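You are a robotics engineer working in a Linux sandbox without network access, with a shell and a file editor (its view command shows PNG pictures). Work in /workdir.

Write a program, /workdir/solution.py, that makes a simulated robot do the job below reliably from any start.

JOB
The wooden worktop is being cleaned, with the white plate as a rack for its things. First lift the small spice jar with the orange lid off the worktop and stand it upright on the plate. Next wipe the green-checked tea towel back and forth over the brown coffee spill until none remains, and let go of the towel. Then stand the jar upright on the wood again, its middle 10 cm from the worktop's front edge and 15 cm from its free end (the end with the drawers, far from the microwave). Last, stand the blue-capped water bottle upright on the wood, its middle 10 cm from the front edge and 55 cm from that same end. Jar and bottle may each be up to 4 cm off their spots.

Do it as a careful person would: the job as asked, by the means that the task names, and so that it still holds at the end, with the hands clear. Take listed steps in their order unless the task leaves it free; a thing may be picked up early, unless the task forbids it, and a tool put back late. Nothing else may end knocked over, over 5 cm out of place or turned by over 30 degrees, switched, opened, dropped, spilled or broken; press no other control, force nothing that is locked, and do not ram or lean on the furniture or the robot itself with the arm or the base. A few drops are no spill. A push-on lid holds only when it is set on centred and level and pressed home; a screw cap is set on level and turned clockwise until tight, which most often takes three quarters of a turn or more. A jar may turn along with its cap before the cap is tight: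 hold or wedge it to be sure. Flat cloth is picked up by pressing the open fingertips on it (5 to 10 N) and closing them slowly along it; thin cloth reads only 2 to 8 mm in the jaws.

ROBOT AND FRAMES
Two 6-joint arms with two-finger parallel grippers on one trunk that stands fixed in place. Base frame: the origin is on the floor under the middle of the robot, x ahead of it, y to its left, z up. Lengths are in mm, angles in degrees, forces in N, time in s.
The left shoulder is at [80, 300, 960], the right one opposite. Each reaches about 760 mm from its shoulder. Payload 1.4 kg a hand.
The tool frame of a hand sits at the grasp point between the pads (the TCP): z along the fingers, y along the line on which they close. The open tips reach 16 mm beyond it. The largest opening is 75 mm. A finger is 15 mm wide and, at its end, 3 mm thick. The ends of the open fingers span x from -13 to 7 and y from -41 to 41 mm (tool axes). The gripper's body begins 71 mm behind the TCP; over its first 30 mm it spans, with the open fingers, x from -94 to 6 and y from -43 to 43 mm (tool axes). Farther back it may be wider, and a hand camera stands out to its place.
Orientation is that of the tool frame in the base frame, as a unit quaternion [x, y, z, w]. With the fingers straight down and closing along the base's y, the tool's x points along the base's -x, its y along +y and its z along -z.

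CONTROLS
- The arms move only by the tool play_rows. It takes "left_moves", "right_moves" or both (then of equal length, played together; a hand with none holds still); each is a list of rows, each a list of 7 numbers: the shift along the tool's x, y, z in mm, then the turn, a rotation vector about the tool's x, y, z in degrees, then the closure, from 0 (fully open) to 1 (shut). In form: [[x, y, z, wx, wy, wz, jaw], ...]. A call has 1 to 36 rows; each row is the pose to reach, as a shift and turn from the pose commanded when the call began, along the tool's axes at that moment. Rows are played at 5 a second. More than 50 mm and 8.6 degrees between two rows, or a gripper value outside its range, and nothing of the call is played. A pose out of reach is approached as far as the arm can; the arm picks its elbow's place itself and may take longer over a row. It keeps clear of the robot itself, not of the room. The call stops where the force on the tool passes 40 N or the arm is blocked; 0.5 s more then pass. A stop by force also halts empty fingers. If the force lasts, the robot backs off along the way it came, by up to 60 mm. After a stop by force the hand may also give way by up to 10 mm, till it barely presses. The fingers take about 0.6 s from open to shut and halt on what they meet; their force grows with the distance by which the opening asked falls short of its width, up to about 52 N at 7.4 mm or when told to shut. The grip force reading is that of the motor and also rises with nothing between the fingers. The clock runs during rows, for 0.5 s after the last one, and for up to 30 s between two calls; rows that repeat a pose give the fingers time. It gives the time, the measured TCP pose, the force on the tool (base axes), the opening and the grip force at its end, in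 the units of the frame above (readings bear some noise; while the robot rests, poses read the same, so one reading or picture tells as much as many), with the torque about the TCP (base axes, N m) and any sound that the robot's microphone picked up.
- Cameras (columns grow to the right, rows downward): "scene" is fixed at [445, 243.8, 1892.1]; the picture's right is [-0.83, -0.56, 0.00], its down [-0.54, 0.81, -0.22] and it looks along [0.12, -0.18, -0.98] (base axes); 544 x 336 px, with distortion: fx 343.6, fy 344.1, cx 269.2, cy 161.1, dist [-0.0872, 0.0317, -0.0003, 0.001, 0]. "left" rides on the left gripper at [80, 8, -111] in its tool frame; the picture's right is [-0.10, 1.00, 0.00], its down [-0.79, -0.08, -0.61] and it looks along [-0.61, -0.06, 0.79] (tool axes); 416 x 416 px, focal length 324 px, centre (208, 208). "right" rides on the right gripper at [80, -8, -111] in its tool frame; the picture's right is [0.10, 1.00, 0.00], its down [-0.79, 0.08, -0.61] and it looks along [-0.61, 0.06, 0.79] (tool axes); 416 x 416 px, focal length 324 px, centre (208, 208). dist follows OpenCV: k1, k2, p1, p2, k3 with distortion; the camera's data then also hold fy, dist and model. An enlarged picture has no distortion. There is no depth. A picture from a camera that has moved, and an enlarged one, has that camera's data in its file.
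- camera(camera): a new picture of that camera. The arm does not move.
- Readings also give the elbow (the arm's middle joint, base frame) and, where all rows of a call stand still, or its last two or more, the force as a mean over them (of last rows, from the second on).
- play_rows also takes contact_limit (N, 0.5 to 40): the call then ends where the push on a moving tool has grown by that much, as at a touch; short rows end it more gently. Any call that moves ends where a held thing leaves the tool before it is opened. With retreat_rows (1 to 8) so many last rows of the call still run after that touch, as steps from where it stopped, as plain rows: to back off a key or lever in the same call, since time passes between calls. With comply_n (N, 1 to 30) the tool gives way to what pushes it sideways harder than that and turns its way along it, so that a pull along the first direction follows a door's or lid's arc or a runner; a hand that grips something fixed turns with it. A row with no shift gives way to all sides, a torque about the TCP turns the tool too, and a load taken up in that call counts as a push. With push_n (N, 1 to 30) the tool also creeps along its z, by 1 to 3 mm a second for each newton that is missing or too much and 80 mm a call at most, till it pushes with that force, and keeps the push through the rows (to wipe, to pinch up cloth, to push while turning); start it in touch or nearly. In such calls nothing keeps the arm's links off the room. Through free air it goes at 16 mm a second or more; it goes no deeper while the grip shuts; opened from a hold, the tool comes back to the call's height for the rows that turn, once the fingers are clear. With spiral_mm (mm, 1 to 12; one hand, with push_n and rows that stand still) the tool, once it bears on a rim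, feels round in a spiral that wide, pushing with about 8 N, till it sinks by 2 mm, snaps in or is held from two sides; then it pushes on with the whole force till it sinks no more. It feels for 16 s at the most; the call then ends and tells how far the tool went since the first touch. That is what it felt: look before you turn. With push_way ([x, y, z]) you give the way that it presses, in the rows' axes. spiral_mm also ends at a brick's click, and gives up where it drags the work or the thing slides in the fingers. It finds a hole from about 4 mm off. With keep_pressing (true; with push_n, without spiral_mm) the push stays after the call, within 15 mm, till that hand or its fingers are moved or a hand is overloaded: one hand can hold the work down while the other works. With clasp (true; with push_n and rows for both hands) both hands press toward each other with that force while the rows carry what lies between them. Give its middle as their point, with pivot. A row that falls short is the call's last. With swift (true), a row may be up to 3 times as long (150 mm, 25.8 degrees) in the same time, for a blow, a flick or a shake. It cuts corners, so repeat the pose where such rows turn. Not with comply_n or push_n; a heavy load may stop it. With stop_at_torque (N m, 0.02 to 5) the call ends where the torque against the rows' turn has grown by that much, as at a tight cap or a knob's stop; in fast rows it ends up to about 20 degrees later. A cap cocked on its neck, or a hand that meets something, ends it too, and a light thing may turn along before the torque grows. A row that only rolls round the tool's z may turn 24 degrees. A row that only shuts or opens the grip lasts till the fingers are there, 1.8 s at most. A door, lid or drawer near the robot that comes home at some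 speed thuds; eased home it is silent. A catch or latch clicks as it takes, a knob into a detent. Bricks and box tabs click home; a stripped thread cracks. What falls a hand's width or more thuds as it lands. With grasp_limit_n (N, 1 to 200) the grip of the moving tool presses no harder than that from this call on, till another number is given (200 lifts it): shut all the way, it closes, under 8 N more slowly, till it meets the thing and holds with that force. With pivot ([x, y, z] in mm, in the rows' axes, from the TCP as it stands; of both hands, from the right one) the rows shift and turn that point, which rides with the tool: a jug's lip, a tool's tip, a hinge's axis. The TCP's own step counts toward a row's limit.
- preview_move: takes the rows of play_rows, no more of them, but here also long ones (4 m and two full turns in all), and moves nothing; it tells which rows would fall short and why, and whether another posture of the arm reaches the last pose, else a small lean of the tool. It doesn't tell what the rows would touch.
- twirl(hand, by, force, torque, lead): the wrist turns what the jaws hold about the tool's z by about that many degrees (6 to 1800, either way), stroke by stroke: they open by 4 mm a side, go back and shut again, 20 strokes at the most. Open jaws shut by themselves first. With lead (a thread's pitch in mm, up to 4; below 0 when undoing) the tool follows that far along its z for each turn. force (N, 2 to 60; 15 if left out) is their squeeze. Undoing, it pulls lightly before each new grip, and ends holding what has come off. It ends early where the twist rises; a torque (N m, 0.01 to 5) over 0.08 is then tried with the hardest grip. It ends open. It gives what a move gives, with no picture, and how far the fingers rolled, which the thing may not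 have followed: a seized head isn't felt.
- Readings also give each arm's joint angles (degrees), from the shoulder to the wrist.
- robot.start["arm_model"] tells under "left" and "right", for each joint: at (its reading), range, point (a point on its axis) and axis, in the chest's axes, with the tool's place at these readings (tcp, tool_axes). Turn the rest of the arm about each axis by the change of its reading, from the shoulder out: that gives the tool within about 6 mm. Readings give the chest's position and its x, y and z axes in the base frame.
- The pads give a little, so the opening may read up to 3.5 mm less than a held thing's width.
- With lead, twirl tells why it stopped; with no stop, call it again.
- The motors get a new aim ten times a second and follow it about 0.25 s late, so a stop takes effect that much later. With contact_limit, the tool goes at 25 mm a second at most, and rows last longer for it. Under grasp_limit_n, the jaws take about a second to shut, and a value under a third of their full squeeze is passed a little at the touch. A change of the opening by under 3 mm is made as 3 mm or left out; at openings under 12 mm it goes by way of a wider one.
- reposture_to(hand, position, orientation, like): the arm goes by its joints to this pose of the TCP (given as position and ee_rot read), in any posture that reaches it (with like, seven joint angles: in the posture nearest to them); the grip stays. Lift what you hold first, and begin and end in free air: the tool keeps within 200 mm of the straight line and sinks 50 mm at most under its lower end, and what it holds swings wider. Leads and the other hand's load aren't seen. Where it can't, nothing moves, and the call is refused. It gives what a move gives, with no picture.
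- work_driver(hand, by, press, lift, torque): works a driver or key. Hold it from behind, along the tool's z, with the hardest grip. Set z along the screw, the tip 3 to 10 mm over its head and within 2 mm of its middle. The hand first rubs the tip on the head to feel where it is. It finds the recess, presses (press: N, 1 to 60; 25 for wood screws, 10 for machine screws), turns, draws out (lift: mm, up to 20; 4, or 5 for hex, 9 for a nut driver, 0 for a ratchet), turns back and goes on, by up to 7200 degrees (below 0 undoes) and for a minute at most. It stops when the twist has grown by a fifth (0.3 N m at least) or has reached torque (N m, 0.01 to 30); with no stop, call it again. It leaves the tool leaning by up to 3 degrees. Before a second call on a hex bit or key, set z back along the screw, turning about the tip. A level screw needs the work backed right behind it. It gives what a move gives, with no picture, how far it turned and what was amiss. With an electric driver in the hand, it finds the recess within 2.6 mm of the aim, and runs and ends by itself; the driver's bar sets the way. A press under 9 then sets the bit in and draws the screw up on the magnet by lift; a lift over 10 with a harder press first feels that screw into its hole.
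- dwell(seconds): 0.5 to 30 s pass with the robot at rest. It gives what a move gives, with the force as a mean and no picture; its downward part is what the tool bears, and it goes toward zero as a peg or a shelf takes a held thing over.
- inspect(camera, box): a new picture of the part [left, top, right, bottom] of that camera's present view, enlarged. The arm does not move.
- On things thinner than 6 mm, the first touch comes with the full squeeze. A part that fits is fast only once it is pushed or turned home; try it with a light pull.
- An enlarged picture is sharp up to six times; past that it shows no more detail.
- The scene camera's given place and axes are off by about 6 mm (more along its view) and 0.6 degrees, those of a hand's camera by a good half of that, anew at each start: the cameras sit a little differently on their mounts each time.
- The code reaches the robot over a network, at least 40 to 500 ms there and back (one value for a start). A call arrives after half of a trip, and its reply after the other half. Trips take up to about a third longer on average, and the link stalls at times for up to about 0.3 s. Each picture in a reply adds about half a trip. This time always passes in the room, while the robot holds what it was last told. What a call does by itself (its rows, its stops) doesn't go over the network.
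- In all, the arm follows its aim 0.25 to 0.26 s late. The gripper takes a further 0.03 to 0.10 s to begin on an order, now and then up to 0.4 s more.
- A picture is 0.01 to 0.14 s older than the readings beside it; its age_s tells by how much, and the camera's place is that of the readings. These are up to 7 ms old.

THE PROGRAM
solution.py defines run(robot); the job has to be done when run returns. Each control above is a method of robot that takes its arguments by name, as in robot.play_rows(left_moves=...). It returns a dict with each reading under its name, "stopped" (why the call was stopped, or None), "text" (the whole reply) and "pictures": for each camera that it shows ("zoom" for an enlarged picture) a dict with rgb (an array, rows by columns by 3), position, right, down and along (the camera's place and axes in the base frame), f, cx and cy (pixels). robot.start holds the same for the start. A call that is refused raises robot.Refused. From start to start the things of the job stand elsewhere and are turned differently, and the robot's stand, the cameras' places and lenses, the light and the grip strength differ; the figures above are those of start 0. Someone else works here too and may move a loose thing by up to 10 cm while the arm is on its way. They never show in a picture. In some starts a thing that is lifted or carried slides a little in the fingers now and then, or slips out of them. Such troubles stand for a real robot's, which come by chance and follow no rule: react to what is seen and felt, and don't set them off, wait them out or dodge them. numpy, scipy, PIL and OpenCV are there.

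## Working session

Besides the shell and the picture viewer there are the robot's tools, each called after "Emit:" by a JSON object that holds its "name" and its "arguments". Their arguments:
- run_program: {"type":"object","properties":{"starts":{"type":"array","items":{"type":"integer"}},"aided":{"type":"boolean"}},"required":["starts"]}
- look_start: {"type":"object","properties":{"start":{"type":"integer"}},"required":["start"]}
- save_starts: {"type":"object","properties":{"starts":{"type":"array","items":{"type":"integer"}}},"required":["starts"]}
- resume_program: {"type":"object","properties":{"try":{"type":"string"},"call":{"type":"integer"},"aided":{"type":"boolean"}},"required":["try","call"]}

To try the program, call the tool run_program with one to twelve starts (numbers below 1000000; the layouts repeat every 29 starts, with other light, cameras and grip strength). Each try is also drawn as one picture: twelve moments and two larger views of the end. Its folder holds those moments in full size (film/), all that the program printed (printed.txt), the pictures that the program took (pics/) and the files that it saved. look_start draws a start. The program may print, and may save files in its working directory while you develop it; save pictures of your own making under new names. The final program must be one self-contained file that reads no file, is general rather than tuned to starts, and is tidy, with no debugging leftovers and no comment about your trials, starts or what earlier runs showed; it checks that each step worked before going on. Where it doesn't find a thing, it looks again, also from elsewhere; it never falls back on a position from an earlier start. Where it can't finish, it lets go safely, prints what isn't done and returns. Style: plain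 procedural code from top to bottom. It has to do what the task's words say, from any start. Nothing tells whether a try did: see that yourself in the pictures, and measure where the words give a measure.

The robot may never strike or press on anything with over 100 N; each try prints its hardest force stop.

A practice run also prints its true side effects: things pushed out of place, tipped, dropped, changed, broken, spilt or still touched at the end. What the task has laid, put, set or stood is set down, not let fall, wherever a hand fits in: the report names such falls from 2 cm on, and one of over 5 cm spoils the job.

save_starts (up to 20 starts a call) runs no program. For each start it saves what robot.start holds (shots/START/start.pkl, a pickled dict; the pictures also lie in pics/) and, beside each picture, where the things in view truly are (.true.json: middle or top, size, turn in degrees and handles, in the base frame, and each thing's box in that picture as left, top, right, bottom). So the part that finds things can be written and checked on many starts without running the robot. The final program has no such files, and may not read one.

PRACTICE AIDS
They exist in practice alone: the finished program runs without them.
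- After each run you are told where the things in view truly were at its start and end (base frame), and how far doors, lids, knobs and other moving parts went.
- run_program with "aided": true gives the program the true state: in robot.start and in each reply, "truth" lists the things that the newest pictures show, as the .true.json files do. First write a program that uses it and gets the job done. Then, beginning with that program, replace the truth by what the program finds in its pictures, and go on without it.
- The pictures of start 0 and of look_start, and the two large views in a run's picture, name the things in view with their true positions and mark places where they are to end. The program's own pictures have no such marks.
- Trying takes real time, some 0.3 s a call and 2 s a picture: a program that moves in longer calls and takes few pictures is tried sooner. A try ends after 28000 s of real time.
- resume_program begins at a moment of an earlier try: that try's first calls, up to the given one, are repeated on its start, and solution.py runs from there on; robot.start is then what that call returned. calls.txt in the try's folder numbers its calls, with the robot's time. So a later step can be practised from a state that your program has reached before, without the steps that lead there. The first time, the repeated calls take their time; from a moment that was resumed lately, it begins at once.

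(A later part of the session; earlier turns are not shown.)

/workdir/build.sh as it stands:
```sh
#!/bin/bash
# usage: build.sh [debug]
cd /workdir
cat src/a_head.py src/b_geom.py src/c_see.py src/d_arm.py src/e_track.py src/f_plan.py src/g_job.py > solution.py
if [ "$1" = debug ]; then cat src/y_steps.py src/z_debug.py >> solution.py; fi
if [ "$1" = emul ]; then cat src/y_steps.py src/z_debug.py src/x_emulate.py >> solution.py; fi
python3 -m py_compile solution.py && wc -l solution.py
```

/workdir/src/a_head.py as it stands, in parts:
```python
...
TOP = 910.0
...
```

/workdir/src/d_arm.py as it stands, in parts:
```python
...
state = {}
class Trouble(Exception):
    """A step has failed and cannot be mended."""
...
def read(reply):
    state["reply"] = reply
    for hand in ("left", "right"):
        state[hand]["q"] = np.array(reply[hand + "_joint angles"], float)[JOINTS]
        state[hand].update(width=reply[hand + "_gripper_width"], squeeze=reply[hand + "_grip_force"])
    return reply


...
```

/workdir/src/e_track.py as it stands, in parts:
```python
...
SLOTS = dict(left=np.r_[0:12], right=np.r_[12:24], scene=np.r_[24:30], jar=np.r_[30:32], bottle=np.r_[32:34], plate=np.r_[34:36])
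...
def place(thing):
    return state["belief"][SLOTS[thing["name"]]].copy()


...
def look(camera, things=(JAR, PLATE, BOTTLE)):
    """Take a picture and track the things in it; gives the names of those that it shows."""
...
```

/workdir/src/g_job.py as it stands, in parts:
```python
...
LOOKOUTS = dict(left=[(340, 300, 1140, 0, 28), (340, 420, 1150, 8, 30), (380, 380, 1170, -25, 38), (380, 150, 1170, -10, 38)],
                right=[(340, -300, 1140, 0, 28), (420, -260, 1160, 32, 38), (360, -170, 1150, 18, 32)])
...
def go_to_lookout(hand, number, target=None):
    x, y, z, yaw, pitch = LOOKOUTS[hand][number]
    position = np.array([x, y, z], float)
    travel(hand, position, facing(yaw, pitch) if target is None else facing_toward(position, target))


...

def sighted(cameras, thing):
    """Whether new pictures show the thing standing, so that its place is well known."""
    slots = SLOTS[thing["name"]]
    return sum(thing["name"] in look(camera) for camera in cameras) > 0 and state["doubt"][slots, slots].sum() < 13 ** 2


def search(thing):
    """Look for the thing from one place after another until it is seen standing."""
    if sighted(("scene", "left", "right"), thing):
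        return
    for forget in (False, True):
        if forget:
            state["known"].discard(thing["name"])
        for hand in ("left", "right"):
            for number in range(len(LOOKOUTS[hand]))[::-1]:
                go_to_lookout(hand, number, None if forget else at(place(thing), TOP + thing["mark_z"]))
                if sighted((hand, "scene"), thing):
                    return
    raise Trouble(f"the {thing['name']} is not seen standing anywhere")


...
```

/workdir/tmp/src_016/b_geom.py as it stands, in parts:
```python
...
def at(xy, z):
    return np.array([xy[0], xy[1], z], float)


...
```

```bash
cd /workdir && cat src/c_see.py
```

```text
# ---------------------------------------------------------------- finding things in a picture

def finger_tips(rgb):
    """Pixels of the two open fingertips in a hand camera's picture, or None."""
    bright = cv2.GaussianBlur(rgb.max(2), (0, 0), 0.8)
    body = np.median(bright[-60:, 100:-100])
    dark = cv2.morphologyEx((bright < body + 55).astype(np.uint8), cv2.MORPH_OPEN, np.ones((3, 3), np.uint8))
    labels, _ = ndimage.label(dark)
    hand = labels == np.bincount(labels[-40:][dark[-40:] > 0], minlength=1).argmax()
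    tips = []
    for first, last in ((70, 208), (208, 346)):
        rows, columns = np.nonzero(hand[:, first:last])
        if not len(rows) or not 135 < rows.min() < 205:
            return None
        end = columns[rows <= rows.min() + 5]
        if np.ptp(end) > 16:
            return None
        tips.append([end.mean() + first, rows.min()])
    return np.array(tips)


def colour_score(view, thing):
    """How orange (jar) or blue (bottle) each pixel is, plain and relative to its brightness."""
    red, green, blue = cv2.split(cv2.GaussianBlur(view["rgb"], (0, 0), 0.7))
    plain = red - (green + blue) / 2 if thing is JAR else blue - (red + green) / 2
    return plain, plain / (np.maximum(red, blue) + 12)


def edge_points(view, score, points, normals, span, step):
    """Where score drops most steeply, by at least step, along the normals through points."""
    offsets = np.arange(-span - 2, span + 2.01, 0.5)
    lines = points[:, None] + offsets[None, :, None] * normals[:, None]
    profile = sample(score, lines)
    drop = profile[:, :-8] - profile[:, 8:]
    steep = (profile[:, 2:-6] - profile[:, 6:-2]) * np.exp(-0.3 * (offsets[4:-4] / span) ** 2)
    best = np.clip(steep.argmax(1), 1, steep.shape[1] - 2)
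    index = np.arange(len(points))
    before, peak, after = (steep[index, best + k] for k in (-1, 0, 1))
    shift = np.clip(0.5 * (before - after) / np.minimum(before - 2 * peak + after, -1e-6), -1, 1)
    found = points + (offsets[4:-4][best] + 0.5 * shift)[:, None] * normals
    beyond = sample(view["rgb"], (found + 3 * normals)[None])[0]
    on_robot = (beyond.max(1) < 100) & (np.ptp(beyond, axis=1) < 22)
    return found, (drop[index, best] > step) & in_frame(view, found, 3) & ~on_robot


def lid_outline(view, thing, centre, normals, axis=UP):
    """The points of the lid's outline that have these outward normals."""
    rims = np.vstack([ring(centre + side * thing["lid_half"] * axis, thing["lid_radius"], axis) for side in (-1, 1)])
    pixels = project(view, rims)
    return pixels[(pixels @ normals.T).argmax(0)]


def fit_lid(view, thing, score, centre):
    """Fit the lid's outline near centre; gives its middle and the share of the outline that matches."""
    middle = project(view, centre)
    upward = unit(project(view, centre + 5 * UP) - middle + 1e-6)
    angle = np.arctan2(upward[1], upward[0]) + np.radians(np.linspace(-115, 115, 31))
    normals = np.c_[np.cos(angle), np.sin(angle)]
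    for reach in (0.45, 0.25, 0.12):
        size = view["f"][0] * thing["lid_radius"] / np.linalg.norm(centre - view["at"])
        outline = lid_outline(view, thing, centre, normals)
        inside = np.median(sample(score, (0.6 * outline + 0.4 * project(view, centre))[None]))
        points, good = edge_points(view, score, outline, normals, max(2.0, reach * size), 0.2 * max(inside, 30))
        if good.sum() < 12:
            return centre, 0.0

        def miss(c):
            return ((lid_outline(view, thing, c, normals) - points) * normals).sum(1)[good]
        tolerance = 0.5 + 0.02 * size
        start = centre
        centre = start + least_squares(lambda d: np.r_[miss(start + d), d / 300], np.zeros(3), loss="soft_l1",
                                       f_scale=tolerance / 2, diff_step=None, x_scale=5.0, max_nfev=15).x
    return centre, float((abs(miss(centre)) < 1.5 * tolerance).sum() / len(normals))


def looks_like_lid(view, thing, score, centre):
    """Whether the outline is filled with the lid's colour, which ends there (unlike label or contents)."""
    middle = project(view, centre)
    normals = ring(np.zeros(3), 1.0, count=24)[:, :2]
    spokes = lid_outline(view, thing, centre, normals) - middle
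    upward = normals @ unit(project(view, centre + 5 * UP) - middle + 1e-6)
    within = np.array([middle + k * spokes[upward > 0.45] for k in (0.45, 0.6, 0.75)])
    inside = sample(score, within)
    outside = sample(score, np.array([middle + k * spokes + 2 * normals for k in (1.3, 1.6, 1.9)]))
    ground = np.median(outside)
    contrast = np.median(inside) - ground
    red, green, blue = np.median(sample(view["rgb"], within), (0, 1))
    return (contrast > 20 and np.percentile(inside, 10) - ground > 0.55 * contrast
            and np.sort(outside[:, upward > -0.6].ravel())[-3] - ground < 0.45 * contrast
            and (thing is BOTTLE or green - blue < 0.54 * (red - blue)))


def lid_guesses(view, thing, mask):
    """Rough middles of lids that would fill the upper ends of the mask's largest patches."""
    labels, count = ndimage.label(mask)
    areas = np.bincount(labels.ravel(), minlength=count + 1)[1:]
    guesses = []
    for label in np.argsort(-areas)[:6] + 1:
        pixels = np.argwhere(labels == label)[:, ::-1].astype(float)
        if len(pixels) < 25:
            continue
        ray = rays(view, pixels.mean(0))
        upward = unit(project(view, view["at"] + 300 * ray + 5 * UP) - pixels.mean(0) + 1e-6)
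        across = np.array([upward[1], -upward[0]])
        along, side = pixels @ upward, pixels @ across
        head = side[along > along.max() - 0.5 * np.ptp(side) - 1]
        size = (np.ptp(head) + 1) / 2
        steep = abs(unit(ray)[2])
        rise = size * (steep + thing["lid_half"] / thing["lid_radius"] * np.sqrt(1 - steep ** 2))
        ray = rays(view, (along.max() - rise) * upward + (head.min() + head.max()) / 2 * across)
        guesses.append(view["at"] + ray * view["f"][0] * thing["lid_radius"] / size)
    return guesses


def lid_candidates(view, thing, expected=None):
    """Middles of everything in the picture that has the colour and outline of the thing's lid."""
    plain, relative = colour_score(view, thing)
    limit = 0.25 if thing is BOTTLE else max(0.42, np.percentile(relative, 80) + 0.12)
    mask = ndimage.binary_opening((relative > limit) & (plain > 25), np.ones((3, 3)))
    guesses = lid_guesses(view, thing, mask)
    if thing is BOTTLE:
        guesses += lid_guesses(view, thing, ndimage.binary_closing(mask, np.ones((3, 3)), iterations=4))
    if expected is not None and in_frame(view, project(view, expected)):
        guesses.append(expected)
    fits = sorted((fit_lid(view, thing, plain, guess) for guess in guesses), key=lambda fit: -fit[1])
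    return [centre for centre, share in fits if share > 0.6 and looks_like_lid(view, thing, plain, centre)]


def top_view(view, low, high, z, step):
    """The picture as seen from above on level z: grid of places, their colours, and which are in view."""
    x, y = np.meshgrid(np.arange(low[0], high[0], step), np.arange(low[1], high[1], step), indexing="ij")
    places = np.stack([x, y, np.full(x.shape, z)], -1)
    pixels = project(view, places)
    colours = sample(view["rgb"], pixels)
    robot = (colours.max(2) < 100) & (np.ptp(colours, axis=2) < 22)
    return places, colours, in_frame(view, pixels) & ~robot


def whiteness(rgb):
    return rgb[..., 2] - 0.55 * rgb[..., 0]


def fit_plate(view, centre):
    """Fit the plate's rim near centre; gives its middle and the share of the rim that matches."""
    score = cv2.GaussianBlur(whiteness(view["rgb"]), (0, 0), 0.7)
    for reach in (14.0, 7.0, 3.5):
        rim = project(view, ring(centre, PLATE["radius"]))
        tangents = np.roll(rim, -1, 0) - np.roll(rim, 1, 0)
        normals = tangents[:, ::-1] * [1, -1] / np.linalg.norm(tangents, axis=1)[:, None]
        normals *= np.sign(((rim - rim.mean(0)) * normals).sum())
        scale = view["f"][0] / np.linalg.norm(centre - view["at"])
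        points, good = edge_points(view, score, rim, normals, max(2.0, reach * scale), 18)
        if good.sum() < 25:
            return centre, 0.0

        def miss(c):
            return ((project(view, ring(c, PLATE["radius"])) - points) * normals).sum(1)[good]
        start = centre
        centre = start + least_squares(lambda d: np.r_[miss(start + d), d / 100], np.zeros(3), loss="soft_l1",
                                       f_scale=0.5, x_scale=5.0, max_nfev=15).x
    return centre, float((abs(miss(centre)) < 1.0 + 0.8 * scale).sum() / len(rim))


def plate_candidates(view):
    """The middle of the plate's rim, if the picture shows it well."""
    step = 5.0
    places, colours, seen = top_view(view, (380, -400), (1100, 650), TOP + PLATE["mark_z"], step)
    white = np.clip((colours[..., 2] / (colours[..., 0] + 1) - 0.72) / 0.12, -1, 1) * seen
    radius = step * np.hypot(*np.mgrid[-26:27, -26:27])
    inner, outer = (radius > 50) & (radius < 92), (radius > 108) & (radius < 130)
    match = cv2.filter2D(white.astype(np.float32), -1, inner / inner.sum() - outer / outer.sum(), borderType=cv2.BORDER_CONSTANT)
    if match.max() < 0.6:
        return []
    centre, share = fit_plate(view, places[np.unravel_index(match.argmax(), match.shape)])
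    return [centre] if share > 0.45 and unit(view["at"] - centre)[2] > 0.4 else []


def in_shade_of(view, places, centre, radius, height):
    """Which places an upright cylinder hides from the camera."""
    reach = (view["at"][:2] - places[..., :2]) * min(1.0, height / (view["at"][2] - TOP))
    share = np.clip(((centre - places[..., :2]) * reach).sum(-1) / ((reach ** 2).sum(-1) + 1e-6), 0, 1)
    return np.linalg.norm(places[..., :2] + share[..., None] * reach - centre, axis=-1) < radius


def edge_votes(view, levels, axis, inward, span, blocks):
    """How much the picture favours wood beginning at each level along a base axis, on the side inward."""
    rgb = cv2.GaussianBlur(view["rgb"], (0, 0), 1.0)
    points = np.zeros((len(levels), 100, 3))
    points[..., axis], points[..., 1 - axis] = levels[:, None], np.linspace(*span, 100)
    side_shows = inward * (levels - view["at"][axis]) > 0
    points[..., 2] = np.where(side_shows, TOP - TOP_THICKNESS, TOP)[:, None]
    pixels = project(view, points)
    colours = sample(rgb, pixels)
    warmth = (colours[..., 0] - colours[..., 2]) / (colours.sum(2) + 30)
    seen = in_frame(view, pixels) & ndimage.minimum_filter1d(colours.max(2) > 85, 7, axis=0)
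    for block in blocks:
        seen &= ~in_shade_of(view, on_level(view, pixels, TOP), *block)
    outside, inside, beyond = (np.clip(np.arange(len(levels)) + inward * k, 0, len(levels) - 1) for k in (-5, 5, 25))
    rise = np.minimum(warmth[inside], np.where(seen[beyond], warmth[beyond], 1)) - warmth[outside]
    return (np.clip(rise, -0.1, 0.1) * (seen[inside] & seen[outside])).sum(1)


def find_edge(views, axis, inward, span, blocks):
    """Where the worktop ends along a base axis, or None."""
    levels = np.arange(250.0, 800.0, 1.5)
    votes = sum(edge_votes(view, levels, axis, inward, span, blocks) for view in views)
    near = abs(levels - levels[votes.argmax()]) < 20
    if votes.max() < max(2.0, 2 * votes[~near].max()):
        return None
    return float(np.average(levels, weights=near * np.maximum(votes - 0.5 * votes.max(), 0)))


def tints(view, low, high, z, step, blocks):
    """A top view whose colours are logarithms relative to the wood, without what the blocks hide."""
    places, colours, seen = top_view(view, low, high, z, step)
    seen = ndimage.binary_erosion(seen, iterations=int(4 / step) + 1, border_value=1)
    for block in blocks:
        seen &= ~in_shade_of(view, places, *block)
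    colours = np.log(colours + 4)
    warmth = colours[..., 0] - colours[..., 2]
    wood = seen & (warmth > 0.24) & (warmth < 0.75)
    if wood.sum() * step ** 2 < 3000:
        return places, 0 * colours, seen & False
    return places, colours - np.median(colours[wood], 0), seen


def largest_patch(mask, weights):
    labels, count = ndimage.label(mask)
    return (labels == 1 + np.argmax(ndimage.sum(weights, labels, range(1, count + 1)))) if count else mask


def find_towel(view, front, blocks):
    """The places on a grid of 3 mm, and which of them the towel is seen to cover."""
    places, tint, seen = tints(view, (front, -700), (front + 500, 300), TOP + 4, 3.0, blocks)
    red, green, blue = cv2.split(cv2.GaussianBlur(tint, (0, 0), 0.7))
    pale = seen & (green - red > 0.085)
    stripes = ndimage.binary_opening(pale & (green - red > 0.17) & (2 * green - red - blue > 0.07), np.ones((2, 2)))
    cloth = ndimage.binary_closing(pale & ndimage.binary_dilation(stripes, iterations=15), iterations=3)
    cloth = largest_patch(ndimage.binary_opening(cloth, iterations=3), stripes)
    return places, ndimage.binary_fill_holes(cloth) & ((cloth & stripes).sum() > 60)


def find_spill(view, front, blocks):
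    """Places covered by the pool of coffee."""
    places, tint, seen = tints(view, (front + 8, -500), (front + 350, 400), TOP, 2.0, blocks)
    brown = seen & (tint[..., 1] - tint[..., 0] < -0.2) & (tint[..., 0] < -0.2)
    brown = ndimage.binary_opening(brown, iterations=2)
    return places[largest_patch(brown, brown)][:, :2]


def find_stains(view, low, high, blocks):
    """The places between two corners, which of them show bare wood or coffee, and which show coffee."""
    places, tint, seen = tints(view, low, high, TOP, 1.0, blocks)
    red, green, blue = cv2.split(cv2.GaussianBlur(tint, (0, 0), 0.8))
    cloth = ndimage.binary_opening(seen & (green - red > 0.085) & (blue - green > 0.04), iterations=3)
    free = seen & (ndimage.distance_transform_edt(~cloth) > 20) if cloth.any() else seen
    brown, wood = red - 1.5 * blue, free
    for _ in range(2):
        ground = cv2.GaussianBlur(brown * wood, (0, 0), 22) / (cv2.GaussianBlur(wood.astype(np.float32), (0, 0), 22) + 1e-6)
        wood = free & (brown - ground < 0.12)
    spot = cv2.getStructuringElement(cv2.MORPH_ELLIPSE, (5, 5))
    return places[..., :2], free, ndimage.binary_opening(free & (brown - ground > 0.26) & (red - blue > 0.1), spot)


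def stripes_of(view, thing, foot, axis):
    """How the colours change, millimetre by millimetre, up the near side of a held thing."""
    side = unit(np.cross(axis, view["at"] - foot))
    angle = np.radians(np.arange(-45, 46, 5))[:, None]
    around = thing["radius"] * (np.cos(angle) * np.cross(side, axis) + np.sin(angle) * side)
    pixels = project(view, foot + np.arange(*thing["printed"])[:, None, None] * axis + around)
    colours = np.log(sample(cv2.GaussianBlur(view["rgb"], (0, 0), 1.0), pixels) + 20)
    change = ndimage.gaussian_filter1d(colours, 1.5, axis=0, order=1)
    return np.clip(change, -0.06, 0.06) * in_frame(view, pixels, 6)[..., None]


def slide_between(before, after):
    """By how many millimetres the stripes have moved down; zero unless they match clearly better so."""
    padded = np.pad(before, ((0, 50), (0, 0), (0, 0)))
    match = np.array([(padded[slide:slide + len(after)] * after).sum() for slide in range(50)])
    return int(match.argmax()) if match.max() > 1.3 * match[0] else 0
```

```bash
cd /workdir && cat src/d_arm.py src/e_track.py src/f_plan.py src/y_steps.py src/z_debug.py
```

```text
# ---------------------------------------------------------------- moving the arms

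JOINTS = [0, 1, 3, 4, 5, 6]
STIFFNESS = np.array([80.0, 80.0, 80.0, 10.0, 10.0, 10.0])   # N m per radian
FRICTION = np.array([0.4, 0.7, 0.6, 0.6, 0.45, 0.3])         # degrees by which a joint trails
MOST_TRIM = 3.0                                              # degrees by which a joint is led at most
ELBOW_LIMIT = 19.0
OPEN = 75.0

state = {}


class Trouble(Exception):
    """A step has failed and cannot be mended."""


def chain(hand, q, offsets=None):
    """Position and orientation of the tool at joint angles q, and its Jacobian (per radian).

    In the arm's rest posture the joints' offsets turn the tool but do not shift it.
    """
    arm = state[hand]
    model, offsets = arm["model"], arm["offsets"] if offsets is None else offsets
    rotation, shift, points, axes = np.eye(3), state["chest"] - arm["rest_levers"] @ offsets, [], []
    for angle, joint in zip(q, JOINTS):
        point, axis = np.array(model["point"][joint]), unit(model["axis"][joint])
        points.append(rotation @ point + shift)
        axes.append(rotation @ axis)
        step = cv2.Rodrigues(axis * np.radians(angle - model["at"][joint]))[0]
        shift = shift + rotation @ (point - step @ point)
        rotation = rotation @ step
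    position = rotation @ model["tcp"] + shift
    jacobian = np.vstack([np.cross(axes, position - np.array(points)).T, np.array(axes).T])
    return position, rotation @ arm["tool_axes"], jacobian


def solve(hand, position, orientation, q, limits=None):
    """Joint angles near q for a pose, and by how many mm they fall short of it."""
    low, high = state[hand]["limits"] if limits is None else limits
    weights = np.array([1, 1, 1, 200, 200, 200.0])
    q = np.clip(q, low, high)
    for _ in range(40):
        p, r, jacobian = chain(hand, q)
        miss = weights * np.r_[position - p, cv2.Rodrigues(orientation @ r.T)[0].ravel()]
        system = np.vstack([np.radians(jacobian * weights[:, None]), 0.1 * np.eye(6)])
        bounds = (np.maximum(low - q, -15), np.minimum(high - q, 15))
        step = lsq_linear(system, np.r_[miss, np.zeros(6)], bounds, method="bvls").x
        q = q + step
        if abs(step).max() < 0.01:
            break
    return q, float(np.linalg.norm(miss))


def reachable(hand, position, orientation):
    seed = np.array([0.0, 25.0, 80.0, 20.0, 90.0, 0.0])
    return solve(hand, position, orientation, seed)[1] < 1.0


def bearing(hand, point):
    """The yaw in which the arm stretches toward a point."""
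    way = np.asarray(point)[:2] - state[hand]["pivot"]
    return float(np.degrees(np.arctan2(way[1], way[0])))


def read(reply):
    state["reply"] = reply
    for hand in ("left", "right"):
        state[hand]["q"] = np.array(reply[hand + "_joint angles"], float)[JOINTS]
        state[hand].update(width=reply[hand + "_gripper_width"], squeeze=reply[hand + "_grip_force"])
    return reply


def prepare(robot):
    state.clear()
    start = robot.start
    state.update(robot=robot, chest=np.array(start["chest position"], float))
    for hand in ("left", "right"):
        model = start["arm_model"][hand]
        limits = np.array(model["range"], float)[JOINTS].T + [[1.5], [-1.5]]
        limits[0, 2] = ELBOW_LIMIT
        state[hand] = dict(model=model, limits=limits, pivot=(state["chest"] + model["point"][0])[:2], jaw=0.0,
                           tool_axes=Rotation.from_matrix(np.array(model["tool_axes"]).T).as_matrix(),
                           offsets=np.zeros(6), rest_levers=np.zeros((3, 6)), push=np.zeros(3))
    read(start)
    for hand in ("left", "right"):
        state[hand]["rest_levers"] = np.radians(chain(hand, state[hand]["q"])[2][:3])
        adopt_pose(hand)


def pose(hand):
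    """Where the tool is, with the joints' calibrated offsets."""
    return chain(hand, state[hand]["q"] + state[hand]["offsets"])[:2]


def aim(hand):
    """Where the tool is meant to be."""
    return chain(hand, state[hand]["aim"])[:2]


def give(hand, q, push):
    """By how much the soft joints must be led for the tool to exert the force push."""
    return np.degrees(chain(hand, q)[2][:3].T @ push / 1000 / STIFFNESS)


def adopt_pose(hand):
    """Take the present pose as the arm's aim, as is needed after a call was cut short."""
    arm = state[hand]
    arm["aim"], arm["trim"] = arm["q"] + arm["offsets"], np.zeros(6)
    arm["command"] = arm["q"] + give(hand, arm["aim"], arm["push"])


def steps_between(hand, first, last):
    """Joint commands that lead from first to last in steps that a row can take."""
    (p0, r0, _), (p1, r1, _) = chain(hand, first), chain(hand, last)
    if np.linalg.norm(p1 - p0) < 46 and np.linalg.norm(turn_of(r0.T @ r1)) < 7.5:
        return [last]
    return steps_between(hand, first, (first + last) / 2) + steps_between(hand, (first + last) / 2, last)


def play(hand, commands, jaws, **options):
    """Play joint commands as rows; says whether all were played."""
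    arm = state[hand]
    steps = [(step, jaw) for before, command, jaw in zip([arm["command"], *commands], commands, jaws)
             for step in steps_between(hand, before, command)]
    for first in range(0, len(steps), 36):
        p0, r0, _ = chain(hand, arm["command"])
        rows = []
        for command, jaw in steps[first:first + 36]:
            p, r, _ = chain(hand, command)
            rows.append([float(v) for v in (*(r0.T @ (p - p0)), *turn_of(r0.T @ r), jaw)])
        reply = read(state["robot"].play_rows(**{hand + "_moves": rows}, **options))
        arm["command"], arm["jaw"] = command, jaw
        if reply["stopped"] or "out of reach" in reply["text"]:
            if "now the measured one" in reply["text"]:
                arm["push"] = np.zeros(3)
            adopt_pose(hand)
            return False
    return True


def command_for(hand, q, push, trim):
    """The joint command that takes the arm to q and makes it push; at a joint's limit, the nearest one."""
    low, high = state[hand]["limits"]
    command = q - state[hand]["offsets"] + give(hand, q, push) + trim
    return command if np.all((low <= command) & (command <= high)) else solve(hand, *chain(hand, command)[:2], command)[0]


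def move(hand, *poses, speed=150.0, push=None, jaw=None, **options):
    """Go through the poses on straight lines, starting and ending gently, at speed mm/s."""
    arm = state[hand]
    poses = [aim(hand), *poses]
    lengths = [max(np.linalg.norm(p1 - p0), 4 * np.linalg.norm(turn_of(r0.T @ r1)), 1e-3)
               for (p0, r0), (p1, r1) in zip(poses, poses[1:])]
    marks = np.r_[0, np.cumsum(lengths)]
    push = arm["push"] if push is None else np.asarray(push, float)
    jaw = arm["jaw"] if jaw is None else jaw
    count = int(max(5 * marks[-1] / speed, np.linalg.norm(push - arm["push"]))) + 3
    pace = np.minimum(np.minimum(np.arange(count) + 1, count - np.arange(count) - 0.5), 3)
    shares = np.cumsum(pace) / pace.sum()
    q, trim, commands = arm["aim"], arm["trim"], []
    for share in shares:
        leg = min(np.searchsorted(marks, share * marks[-1]) - 1, len(lengths) - 1)
        part = (share * marks[-1] - marks[leg]) / lengths[leg]
        (p0, r0), (p1, r1) = poses[leg:leg + 2]
        before, (q, _) = q, solve(hand, p0 + part * (p1 - p0), r0 @ turn(part * turn_of(r0.T @ r1)), q)
        trim = trim + (np.sign(q - before) * FRICTION - trim) * np.minimum(abs(q - before) / 1.0, 1)
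        commands.append(command_for(hand, q, arm["push"] + share * (push - arm["push"]), trim))
    jaws = arm["jaw"] + shares * (jaw - arm["jaw"])
    arm.update(aim=q, trim=trim, push=push)
    return play(hand, commands, np.clip(jaws, 0, 1), **options)


def settle(hand, tolerance, tries=6):
    """Lead each joint on until the tool is at its aim, within tolerance (ahead, sideways, up).

    A joint that sticks, or has to turn back, gets a little more. Says whether nothing stopped the arm.
    """
    arm = state[hand]
    goal, goal_turn = aim(hand)
    went = arm["trim"]
    for _ in range(tries):
        position, orientation = pose(hand)
        miss = turn([0, 0, -bearing(hand, goal)]) @ (goal - position)
        if np.all(abs(miss) <= tolerance) and np.linalg.norm(turn_of(goal_turn @ orientation.T)) < 1.5:
            break
        before, now = arm["q"], arm["q"] + arm["offsets"]
        room = np.clip(arm["limits"] - arm["command"], -MOST_TRIM - arm["trim"], MOST_TRIM - arm["trim"])
        lag = solve(hand, goal, goal_turn, now, now + room + [[-0.01], [0.01]])[0] - now
        arm["trim"] = arm["trim"] + (abs(lag) > 0.1) * (lag + (lag * went <= 0) * np.sign(lag) * 0.7 * FRICTION)
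        command = command_for(hand, arm["aim"], arm["push"], arm["trim"])
        if not play(hand, [(arm["command"] + command) / 2, command], [arm["jaw"]] * 2):
            return False
        went = (arm["q"] - before) * (abs(arm["q"] - before) > 0.05)
    return True


# ---------------------------------------------------------------- keeping track of things
# One Kalman filter holds the errors of the joints and cameras and the places of the things,
# so that every picture of a thing also calibrates the camera that took it.

SLOTS = dict(left=np.r_[0:12], right=np.r_[12:24], scene=np.r_[24:30], jar=np.r_[30:32], bottle=np.r_[32:34], plate=np.r_[34:36])
FINGER_TIPS = np.array([[4.2, -39.4, 16.0], [4.2, 39.4, 16.0]])


def begin_tracking():
    hand = [0.7, 0.7, 0.7, 2.6, 2.0, 3.0] + [3.0] * 3 + [0.4] * 3
    state.update(belief=np.zeros(36), doubt=np.diag(np.square(2 * hand + [7.0] * 3 + [0.6] * 3 + [1.0] * 6)),
                 known=set(), held=None)


def place(thing):
    return state["belief"][SLOTS[thing["name"]]].copy()


def set_place(thing, xy, spread, belief=None, doubt=None):
    slots = SLOTS[thing["name"]]
    belief, doubt = (state["belief"], state["doubt"]) if belief is None else (belief, doubt)
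    belief[slots], doubt[slots], doubt[:, slots] = xy[:2], 0, 0
    doubt[slots, slots] = spread ** 2


def floor_at(xy):
    """Height of what a thing stands on there: the plate or the wood."""
    on_plate = "plate" in state["known"] and np.linalg.norm(xy[:2] - place(PLATE)) < PLATE["radius"]
    return TOP + PLATE_FLOOR * on_plate


def corrected(view, belief=None):
    """The view with its camera where the filter believes it to be."""
    error = (state["belief"] if belief is None else belief)[SLOTS[view["camera"]]]
    position, axes = view["at"], view["axes"]
    if view["camera"] != "scene":
        (p0, r0), (p1, r1, _) = view["tool"], chain(view["camera"], view["q"] + error[:6], error[:6])
        position, axes = p1 + r1 @ r0.T @ (position - p0), r1 @ r0.T @ axes
    return dict(view, at=position + axes @ error[-6:-3], axes=axes @ turn(error[-3:]))


def weigh(miss, slots, belief, doubt):
    """The belief and doubt after a measurement whose scaled residual is miss(belief), and its surprise."""
    guess = belief
    for _ in range(3):
        residual, slope = miss(guess), np.zeros((len(miss(guess)), len(belief)))
        for slot in slots:
            slope[:, slot] = (residual - miss(guess + 0.01 * (np.arange(len(belief)) == slot))) / 0.01
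        news = residual + slope @ (guess - belief)
        spread = slope @ doubt @ slope.T + np.eye(len(news))
        surprise = news @ np.linalg.solve(spread, news)
        spread += np.eye(len(news)) * max(0.0, surprise / 6 - 1)
        gain = doubt @ slope.T @ np.linalg.inv(spread)
        guess = belief + gain @ news
    return guess, doubt - gain @ slope @ doubt, surprise


def accept(belief, doubt):
    state.update(belief=belief, doubt=(doubt + doubt.T) / 2)
    for hand in ("left", "right"):
        arm, offsets = state[hand], belief[SLOTS[hand][:6]]
        arm.update(aim=arm["aim"] + offsets - arm["offsets"], offsets=offsets)


def track_fingers(view):
    tips = finger_tips(view["rgb"]) if state[view["camera"]]["width"] > OPEN - 1 else None
    if tips is None:
        return

    def miss(belief):
        offsets = belief[SLOTS[view["camera"]][:6]]
        position, orientation, _ = chain(view["camera"], view["q"] + offsets, offsets)
        return (tips - project(corrected(view, belief), position + FINGER_TIPS @ orientation.T)).ravel() / 1.5
    belief, doubt, surprise = weigh(miss, SLOTS[view["camera"]][6:], state["belief"], state["doubt"])
    if surprise < 15:
        accept(belief, doubt)


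def track(view, thing):
    """Look for the upright thing in the view and learn from it; says whether it was found."""
    seen_from = corrected(view)
    slots = np.r_[SLOTS[view["camera"]], SLOTS[thing["name"]]]
    known = thing["name"] in state["known"]
    expected = at(place(thing), floor_at(place(thing)) + thing["mark_z"]) if known else None
    candidates = plate_candidates(seen_from) if thing is PLATE else lid_candidates(seen_from, thing, expected)
    for moved in (False, True) if known else (True,):
        for centre in candidates:
            belief, doubt = state["belief"].copy(), state["doubt"].copy()
            if moved:
                set_place(thing, centre, 200.0, belief, doubt)
            z = (TOP if thing is PLATE else floor_at(belief[slots[-2:]])) + thing["mark_z"]
            seen = (centre - seen_from["at"]) @ seen_from["axes"]

            def miss(guess):
                camera = corrected(view, guess)
                due = (at(guess[slots[-2:]], z) - camera["at"]) @ camera["axes"]
                aside = (unit(seen) - unit(due))[:2] / (0.003 + 0.4 / np.linalg.norm(seen))
                return np.r_[aside, np.log(np.linalg.norm(seen) / np.linalg.norm(due)) / thing["size_error"]]
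            belief, doubt, surprise = weigh(miss, slots, belief, doubt)
            likely = not known or np.linalg.norm(belief[slots[-2:]] - place(thing)) < 170
            if surprise < (7 if moved else 14) and likely and 400 < belief[slots[-2]] < 1150:
                accept(belief, doubt)
                state["known"].add(thing["name"])
                return True
    return False


def snap(camera, box=None):
    """A new picture, or an enlarged part of one, with the arm's pose as read."""
    robot = state["robot"]
    picture = robot.inspect(camera=camera, box=box)["pictures"]["zoom"] if box else robot.camera(camera=camera)["pictures"][camera]
    view = dict(view_of(picture), camera=camera)
    if camera != "scene":
        view.update(q=state[camera]["q"], tool=chain(camera, state[camera]["q"], np.zeros(6))[:2])
    return view


def look(camera, things=(JAR, PLATE, BOTTLE)):
    """Take a picture and track the things in it; gives the names of those that it shows."""
    view = state["view"] = snap(camera)
    if camera != "scene":
        joints = SLOTS[camera][:6]
        state["doubt"][joints, joints] += np.square([0.08, 0.08, 0.08, 0.2, 0.2, 0.2])
        track_fingers(view)
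    return {thing["name"] for thing in things if thing is not state["held"] and track(view, thing)}


def blocks(margin=0.0, without=None):
    """The standing things as cylinders: middle, radius and height."""
    return [(place(thing), thing["radius"] + margin, thing["height"] + margin) for thing in (PLATE, JAR, BOTTLE)
            if thing["name"] in state["known"] and thing is not without and thing is not state["held"]]


# ---------------------------------------------------------------- keeping clear

# The hand as spheres in the tool frame: x, y, z and radius.
HAND = np.array([[0, 38, 8, 7], [0, -38, 8, 7], [-15, 36, -25, 14], [-15, -36, -25, 14], [-25, 35, -65, 26], [-25, -35, -65, 26],
                 [-70, 30, -85, 28], [-70, -30, -85, 28], [35, 0, -125, 25], [80, 0, -111, 22], [-44, 0, -140, 45],
                 [-44, 0, -200, 45], [-30, 0, -260, 45]], float)


def clearance(position, orientation, obstacles):
    """Least gap between the hand, with what it holds, and upright cylinders."""
    centres = position + HAND[:, :3] @ orientation.T
    gaps = [100.0]
    for middle, radius, height in obstacles:
        aside, above = np.linalg.norm(centres[:, :2] - middle, axis=1) - radius, centres[:, 2] - TOP - height
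        apart = np.where((aside > 0) & (above > 0), np.hypot(aside, above), np.maximum(aside, above))
        gaps.append((apart - HAND[:, 3]).min() * (1 if height > 60 else 4))
        if state["held"] and height > 60:
            gaps.append(np.linalg.norm(position[:2] - middle) - radius - state["held"]["radius"])
    return min(gaps)


def way_through(corners, start, goal):
    """Poses every 20 mm along the corners, turning evenly from orientation start to goal."""
    marks = np.r_[0, np.cumsum(np.linalg.norm(np.diff(corners, axis=0), axis=1) + 1e-6)]
    shares = np.linspace(0, 1, int(marks[-1] / 20) + 2)[1:]
    return [(np.array([np.interp(share * marks[-1], marks, column) for column in np.transpose(corners)]),
             start @ turn(share * turn_of(start.T @ goal))) for share in shares]


def route(hand, position, orientation, detours):
    """The shortest way to a pose, straight or by one of the detours, that keeps well clear of the things."""
    here, start = aim(hand)
    best, best_mark = None, -np.inf
    for detour in [np.zeros(3), *detours]:
        way = way_through([here, (here + position) / 2 + detour, position], start, orientation)
        gaps = np.array([clearance(p, r, blocks()) for p, r in way])
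        mark = min(gaps.min(), 35) + np.minimum(gaps, 35).mean() - 0.05 * np.linalg.norm(detour)
        if mark > best_mark and (best is None or reachable(hand, *way[len(way) // 2])):
            best, best_mark = way, mark
    return best


def travel(hand, position, orientation, **options):
    """Take the empty hand to a pose, round or over the things."""
    back = -heading(bearing(hand, position))
    detours = [rise * UP + away * back for rise in (0, 60, 140) for away in (0, 80, 160)][1:]
    return move(hand, *route(hand, position, orientation, detours), speed=200, **options)
DEBUG_STEPS = "survey search plan_grasp pick_up carry bring set_down take_towel release_towel wipe_lanes pinch_point stains_left towel_gap".split()


# ---- debugging wrappers
import pickle, traceback
np.set_printoptions(precision=1, suppress=True, linewidth=200)
LOG = open("log.txt", "w")
def say(*a):
    print("%6.1f" % state["reply"]["time"], *a, file=LOG); LOG.flush()
def brief(x):
    if isinstance(x, dict): return x.get("name") or ("view" if "rgb" in x else {k: (round(v, 1) if isinstance(v, float) else v) for k, v in x.items() if not isinstance(v, np.ndarray)})
    if isinstance(x, np.ndarray): return x if x.size < 5 else "arr%s" % (x.shape,)
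    if isinstance(x, (list, tuple)): return [brief(v) for v in x][:4]
    if callable(x): return ""
    return x
def wrap(name, after=None):
    f = globals()[name]
    def g(*a, **k):
        if not after: say(">", name, *[brief(x) for x in a])
        r = f(*a, **k)
        if after: after(r, *a, **k)
        else: say("<", name, brief(r))
        return r
    globals()[name] = g
def after_move(r, hand, *a, **k):
    arm = state[hand]; g, G, _ = chain(hand, arm["aim"]); p, R = pose(hand); rep = state["reply"]
    say("   mv", hand[0], r, "aim", g, "err", p - g, turn_of(R @ G.T), "F", rep[hand + "_force"], "w", arm["width"], rep[hand + "_grip_force"], rep["stopped"] or "", rep.get("sound") or "")
def after_play(r, hand, *a, **k):
    t = state["reply"]["text"]
    if not r or "sound" in t or "heard" in t: say("   !!", t[:400].replace("\n", " | ")); print("!!", state["reply"]["time"], state["held"] and state["held"]["name"], (state["reply"]["stopped"] or t[t.find("chest axes"):][60:])[:70])
def after_look(r, cam, *a):
    say("   look", cam, sorted(r), *[place(t) for t in (JAR, BOTTLE, PLATE)], np.sqrt(np.diag(state["doubt"])[30:36].reshape(3, 2).sum(1)), state[cam]["offsets"] if cam != "scene" else "")
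VIEWS = []
def after_snap(r, cam, box=None):
    VIEWS.append((state["reply"]["time"], box, dict(r, rgb=r["rgb"].astype(np.uint8)), state["belief"].copy(), state["held"] and state["held"]["name"]))
for n in DEBUG_STEPS: wrap(n)
wrap("move", after_move); wrap("settle", after_move); wrap("grip", after_move); wrap("play", after_play); wrap("look", after_look); wrap("snap", after_snap)
def after_slide(r, *a):
    say("   slide", r)
    if abs(r - state["grasp"].get("said", 0)) > 4: print("slide", state["reply"]["time"], state["held"]["name"], r); state["grasp"]["said"] = r
wrap("slide_between", after_slide)
_track = track
def track(view, thing):
    was, known = place(thing), thing["name"] in state["known"]
    r = _track(view, thing)
    if known and "front" in state and np.linalg.norm(place(thing) - was) > 14: print("jump", state["reply"]["time"], view["camera"], thing["name"], was, place(thing))
    return r
_stains_left = stains_left
def stains_left():
    r = _stains_left()
    if len(r): print("stains", state["reply"]["time"], len(r), r.min(0), r.max(0))
    return r
_run = run
def run(robot):
    try:
        _run(robot)
    except Exception:
        print(traceback.format_exc()[-900:])
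    print("front/end", np.array([state.get("front", 0), state.get("end", 0)]), *[place(t) for t in (JAR, BOTTLE, PLATE)])
    pickle.dump(dict(views=VIEWS, start={k: v for k, v in robot.start.items() if k != "pictures"}, front=state.get("front"), end=state.get("end"), spill=state.get("spill")), open("views.pkl", "wb"))
```

```bash
cd /workdir && cp -r src tmp/src_018 && python3 - <<'EOF'
p='src/g_job.py'
s=open(p).read()
old=s[s.index('def sighted(cameras, thing):'):s.index('    raise Trouble(f"the {thing[\'name\']} is not seen standing anywhere")')]
new='''def sighted(hands, thing):
    """Whether new pictures show the thing standing, so that its place is well known.

    From straight above a fallen thing's lid looks much the same, so a hand's camera has to see it.
    """
    look("scene")
    slots = SLOTS[thing["name"]]
    return sum(thing["name"] in look(hand) for hand in hands) > 0 and state["doubt"][slots, slots].sum() < 13 ** 2


def search(thing):
    """Look for the thing from one place after another until it is seen standing."""
    if sighted(("left", "right"), thing):
        return
    for forget in (False, True):
        if forget:
            state["known"].discard(thing["name"])
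        for hand in ("left", "right"):
            for number in range(len(LOOKOUTS[hand]))[::-1]:
                go_to_lookout(hand, number, None if forget else at(place(thing), TOP + thing["mark_z"]))
                if sighted([hand], thing):
                    return
'''
s=s.replace(old,new)
open(p,'w').write(s)
EOF
./build.sh debug; ls; ls tries 2>/dev/null | tail -15
```

```text
1321 solution.py
__pycache__
build.sh
pics
runs
shots
solution.py
src
start0
tmp
```

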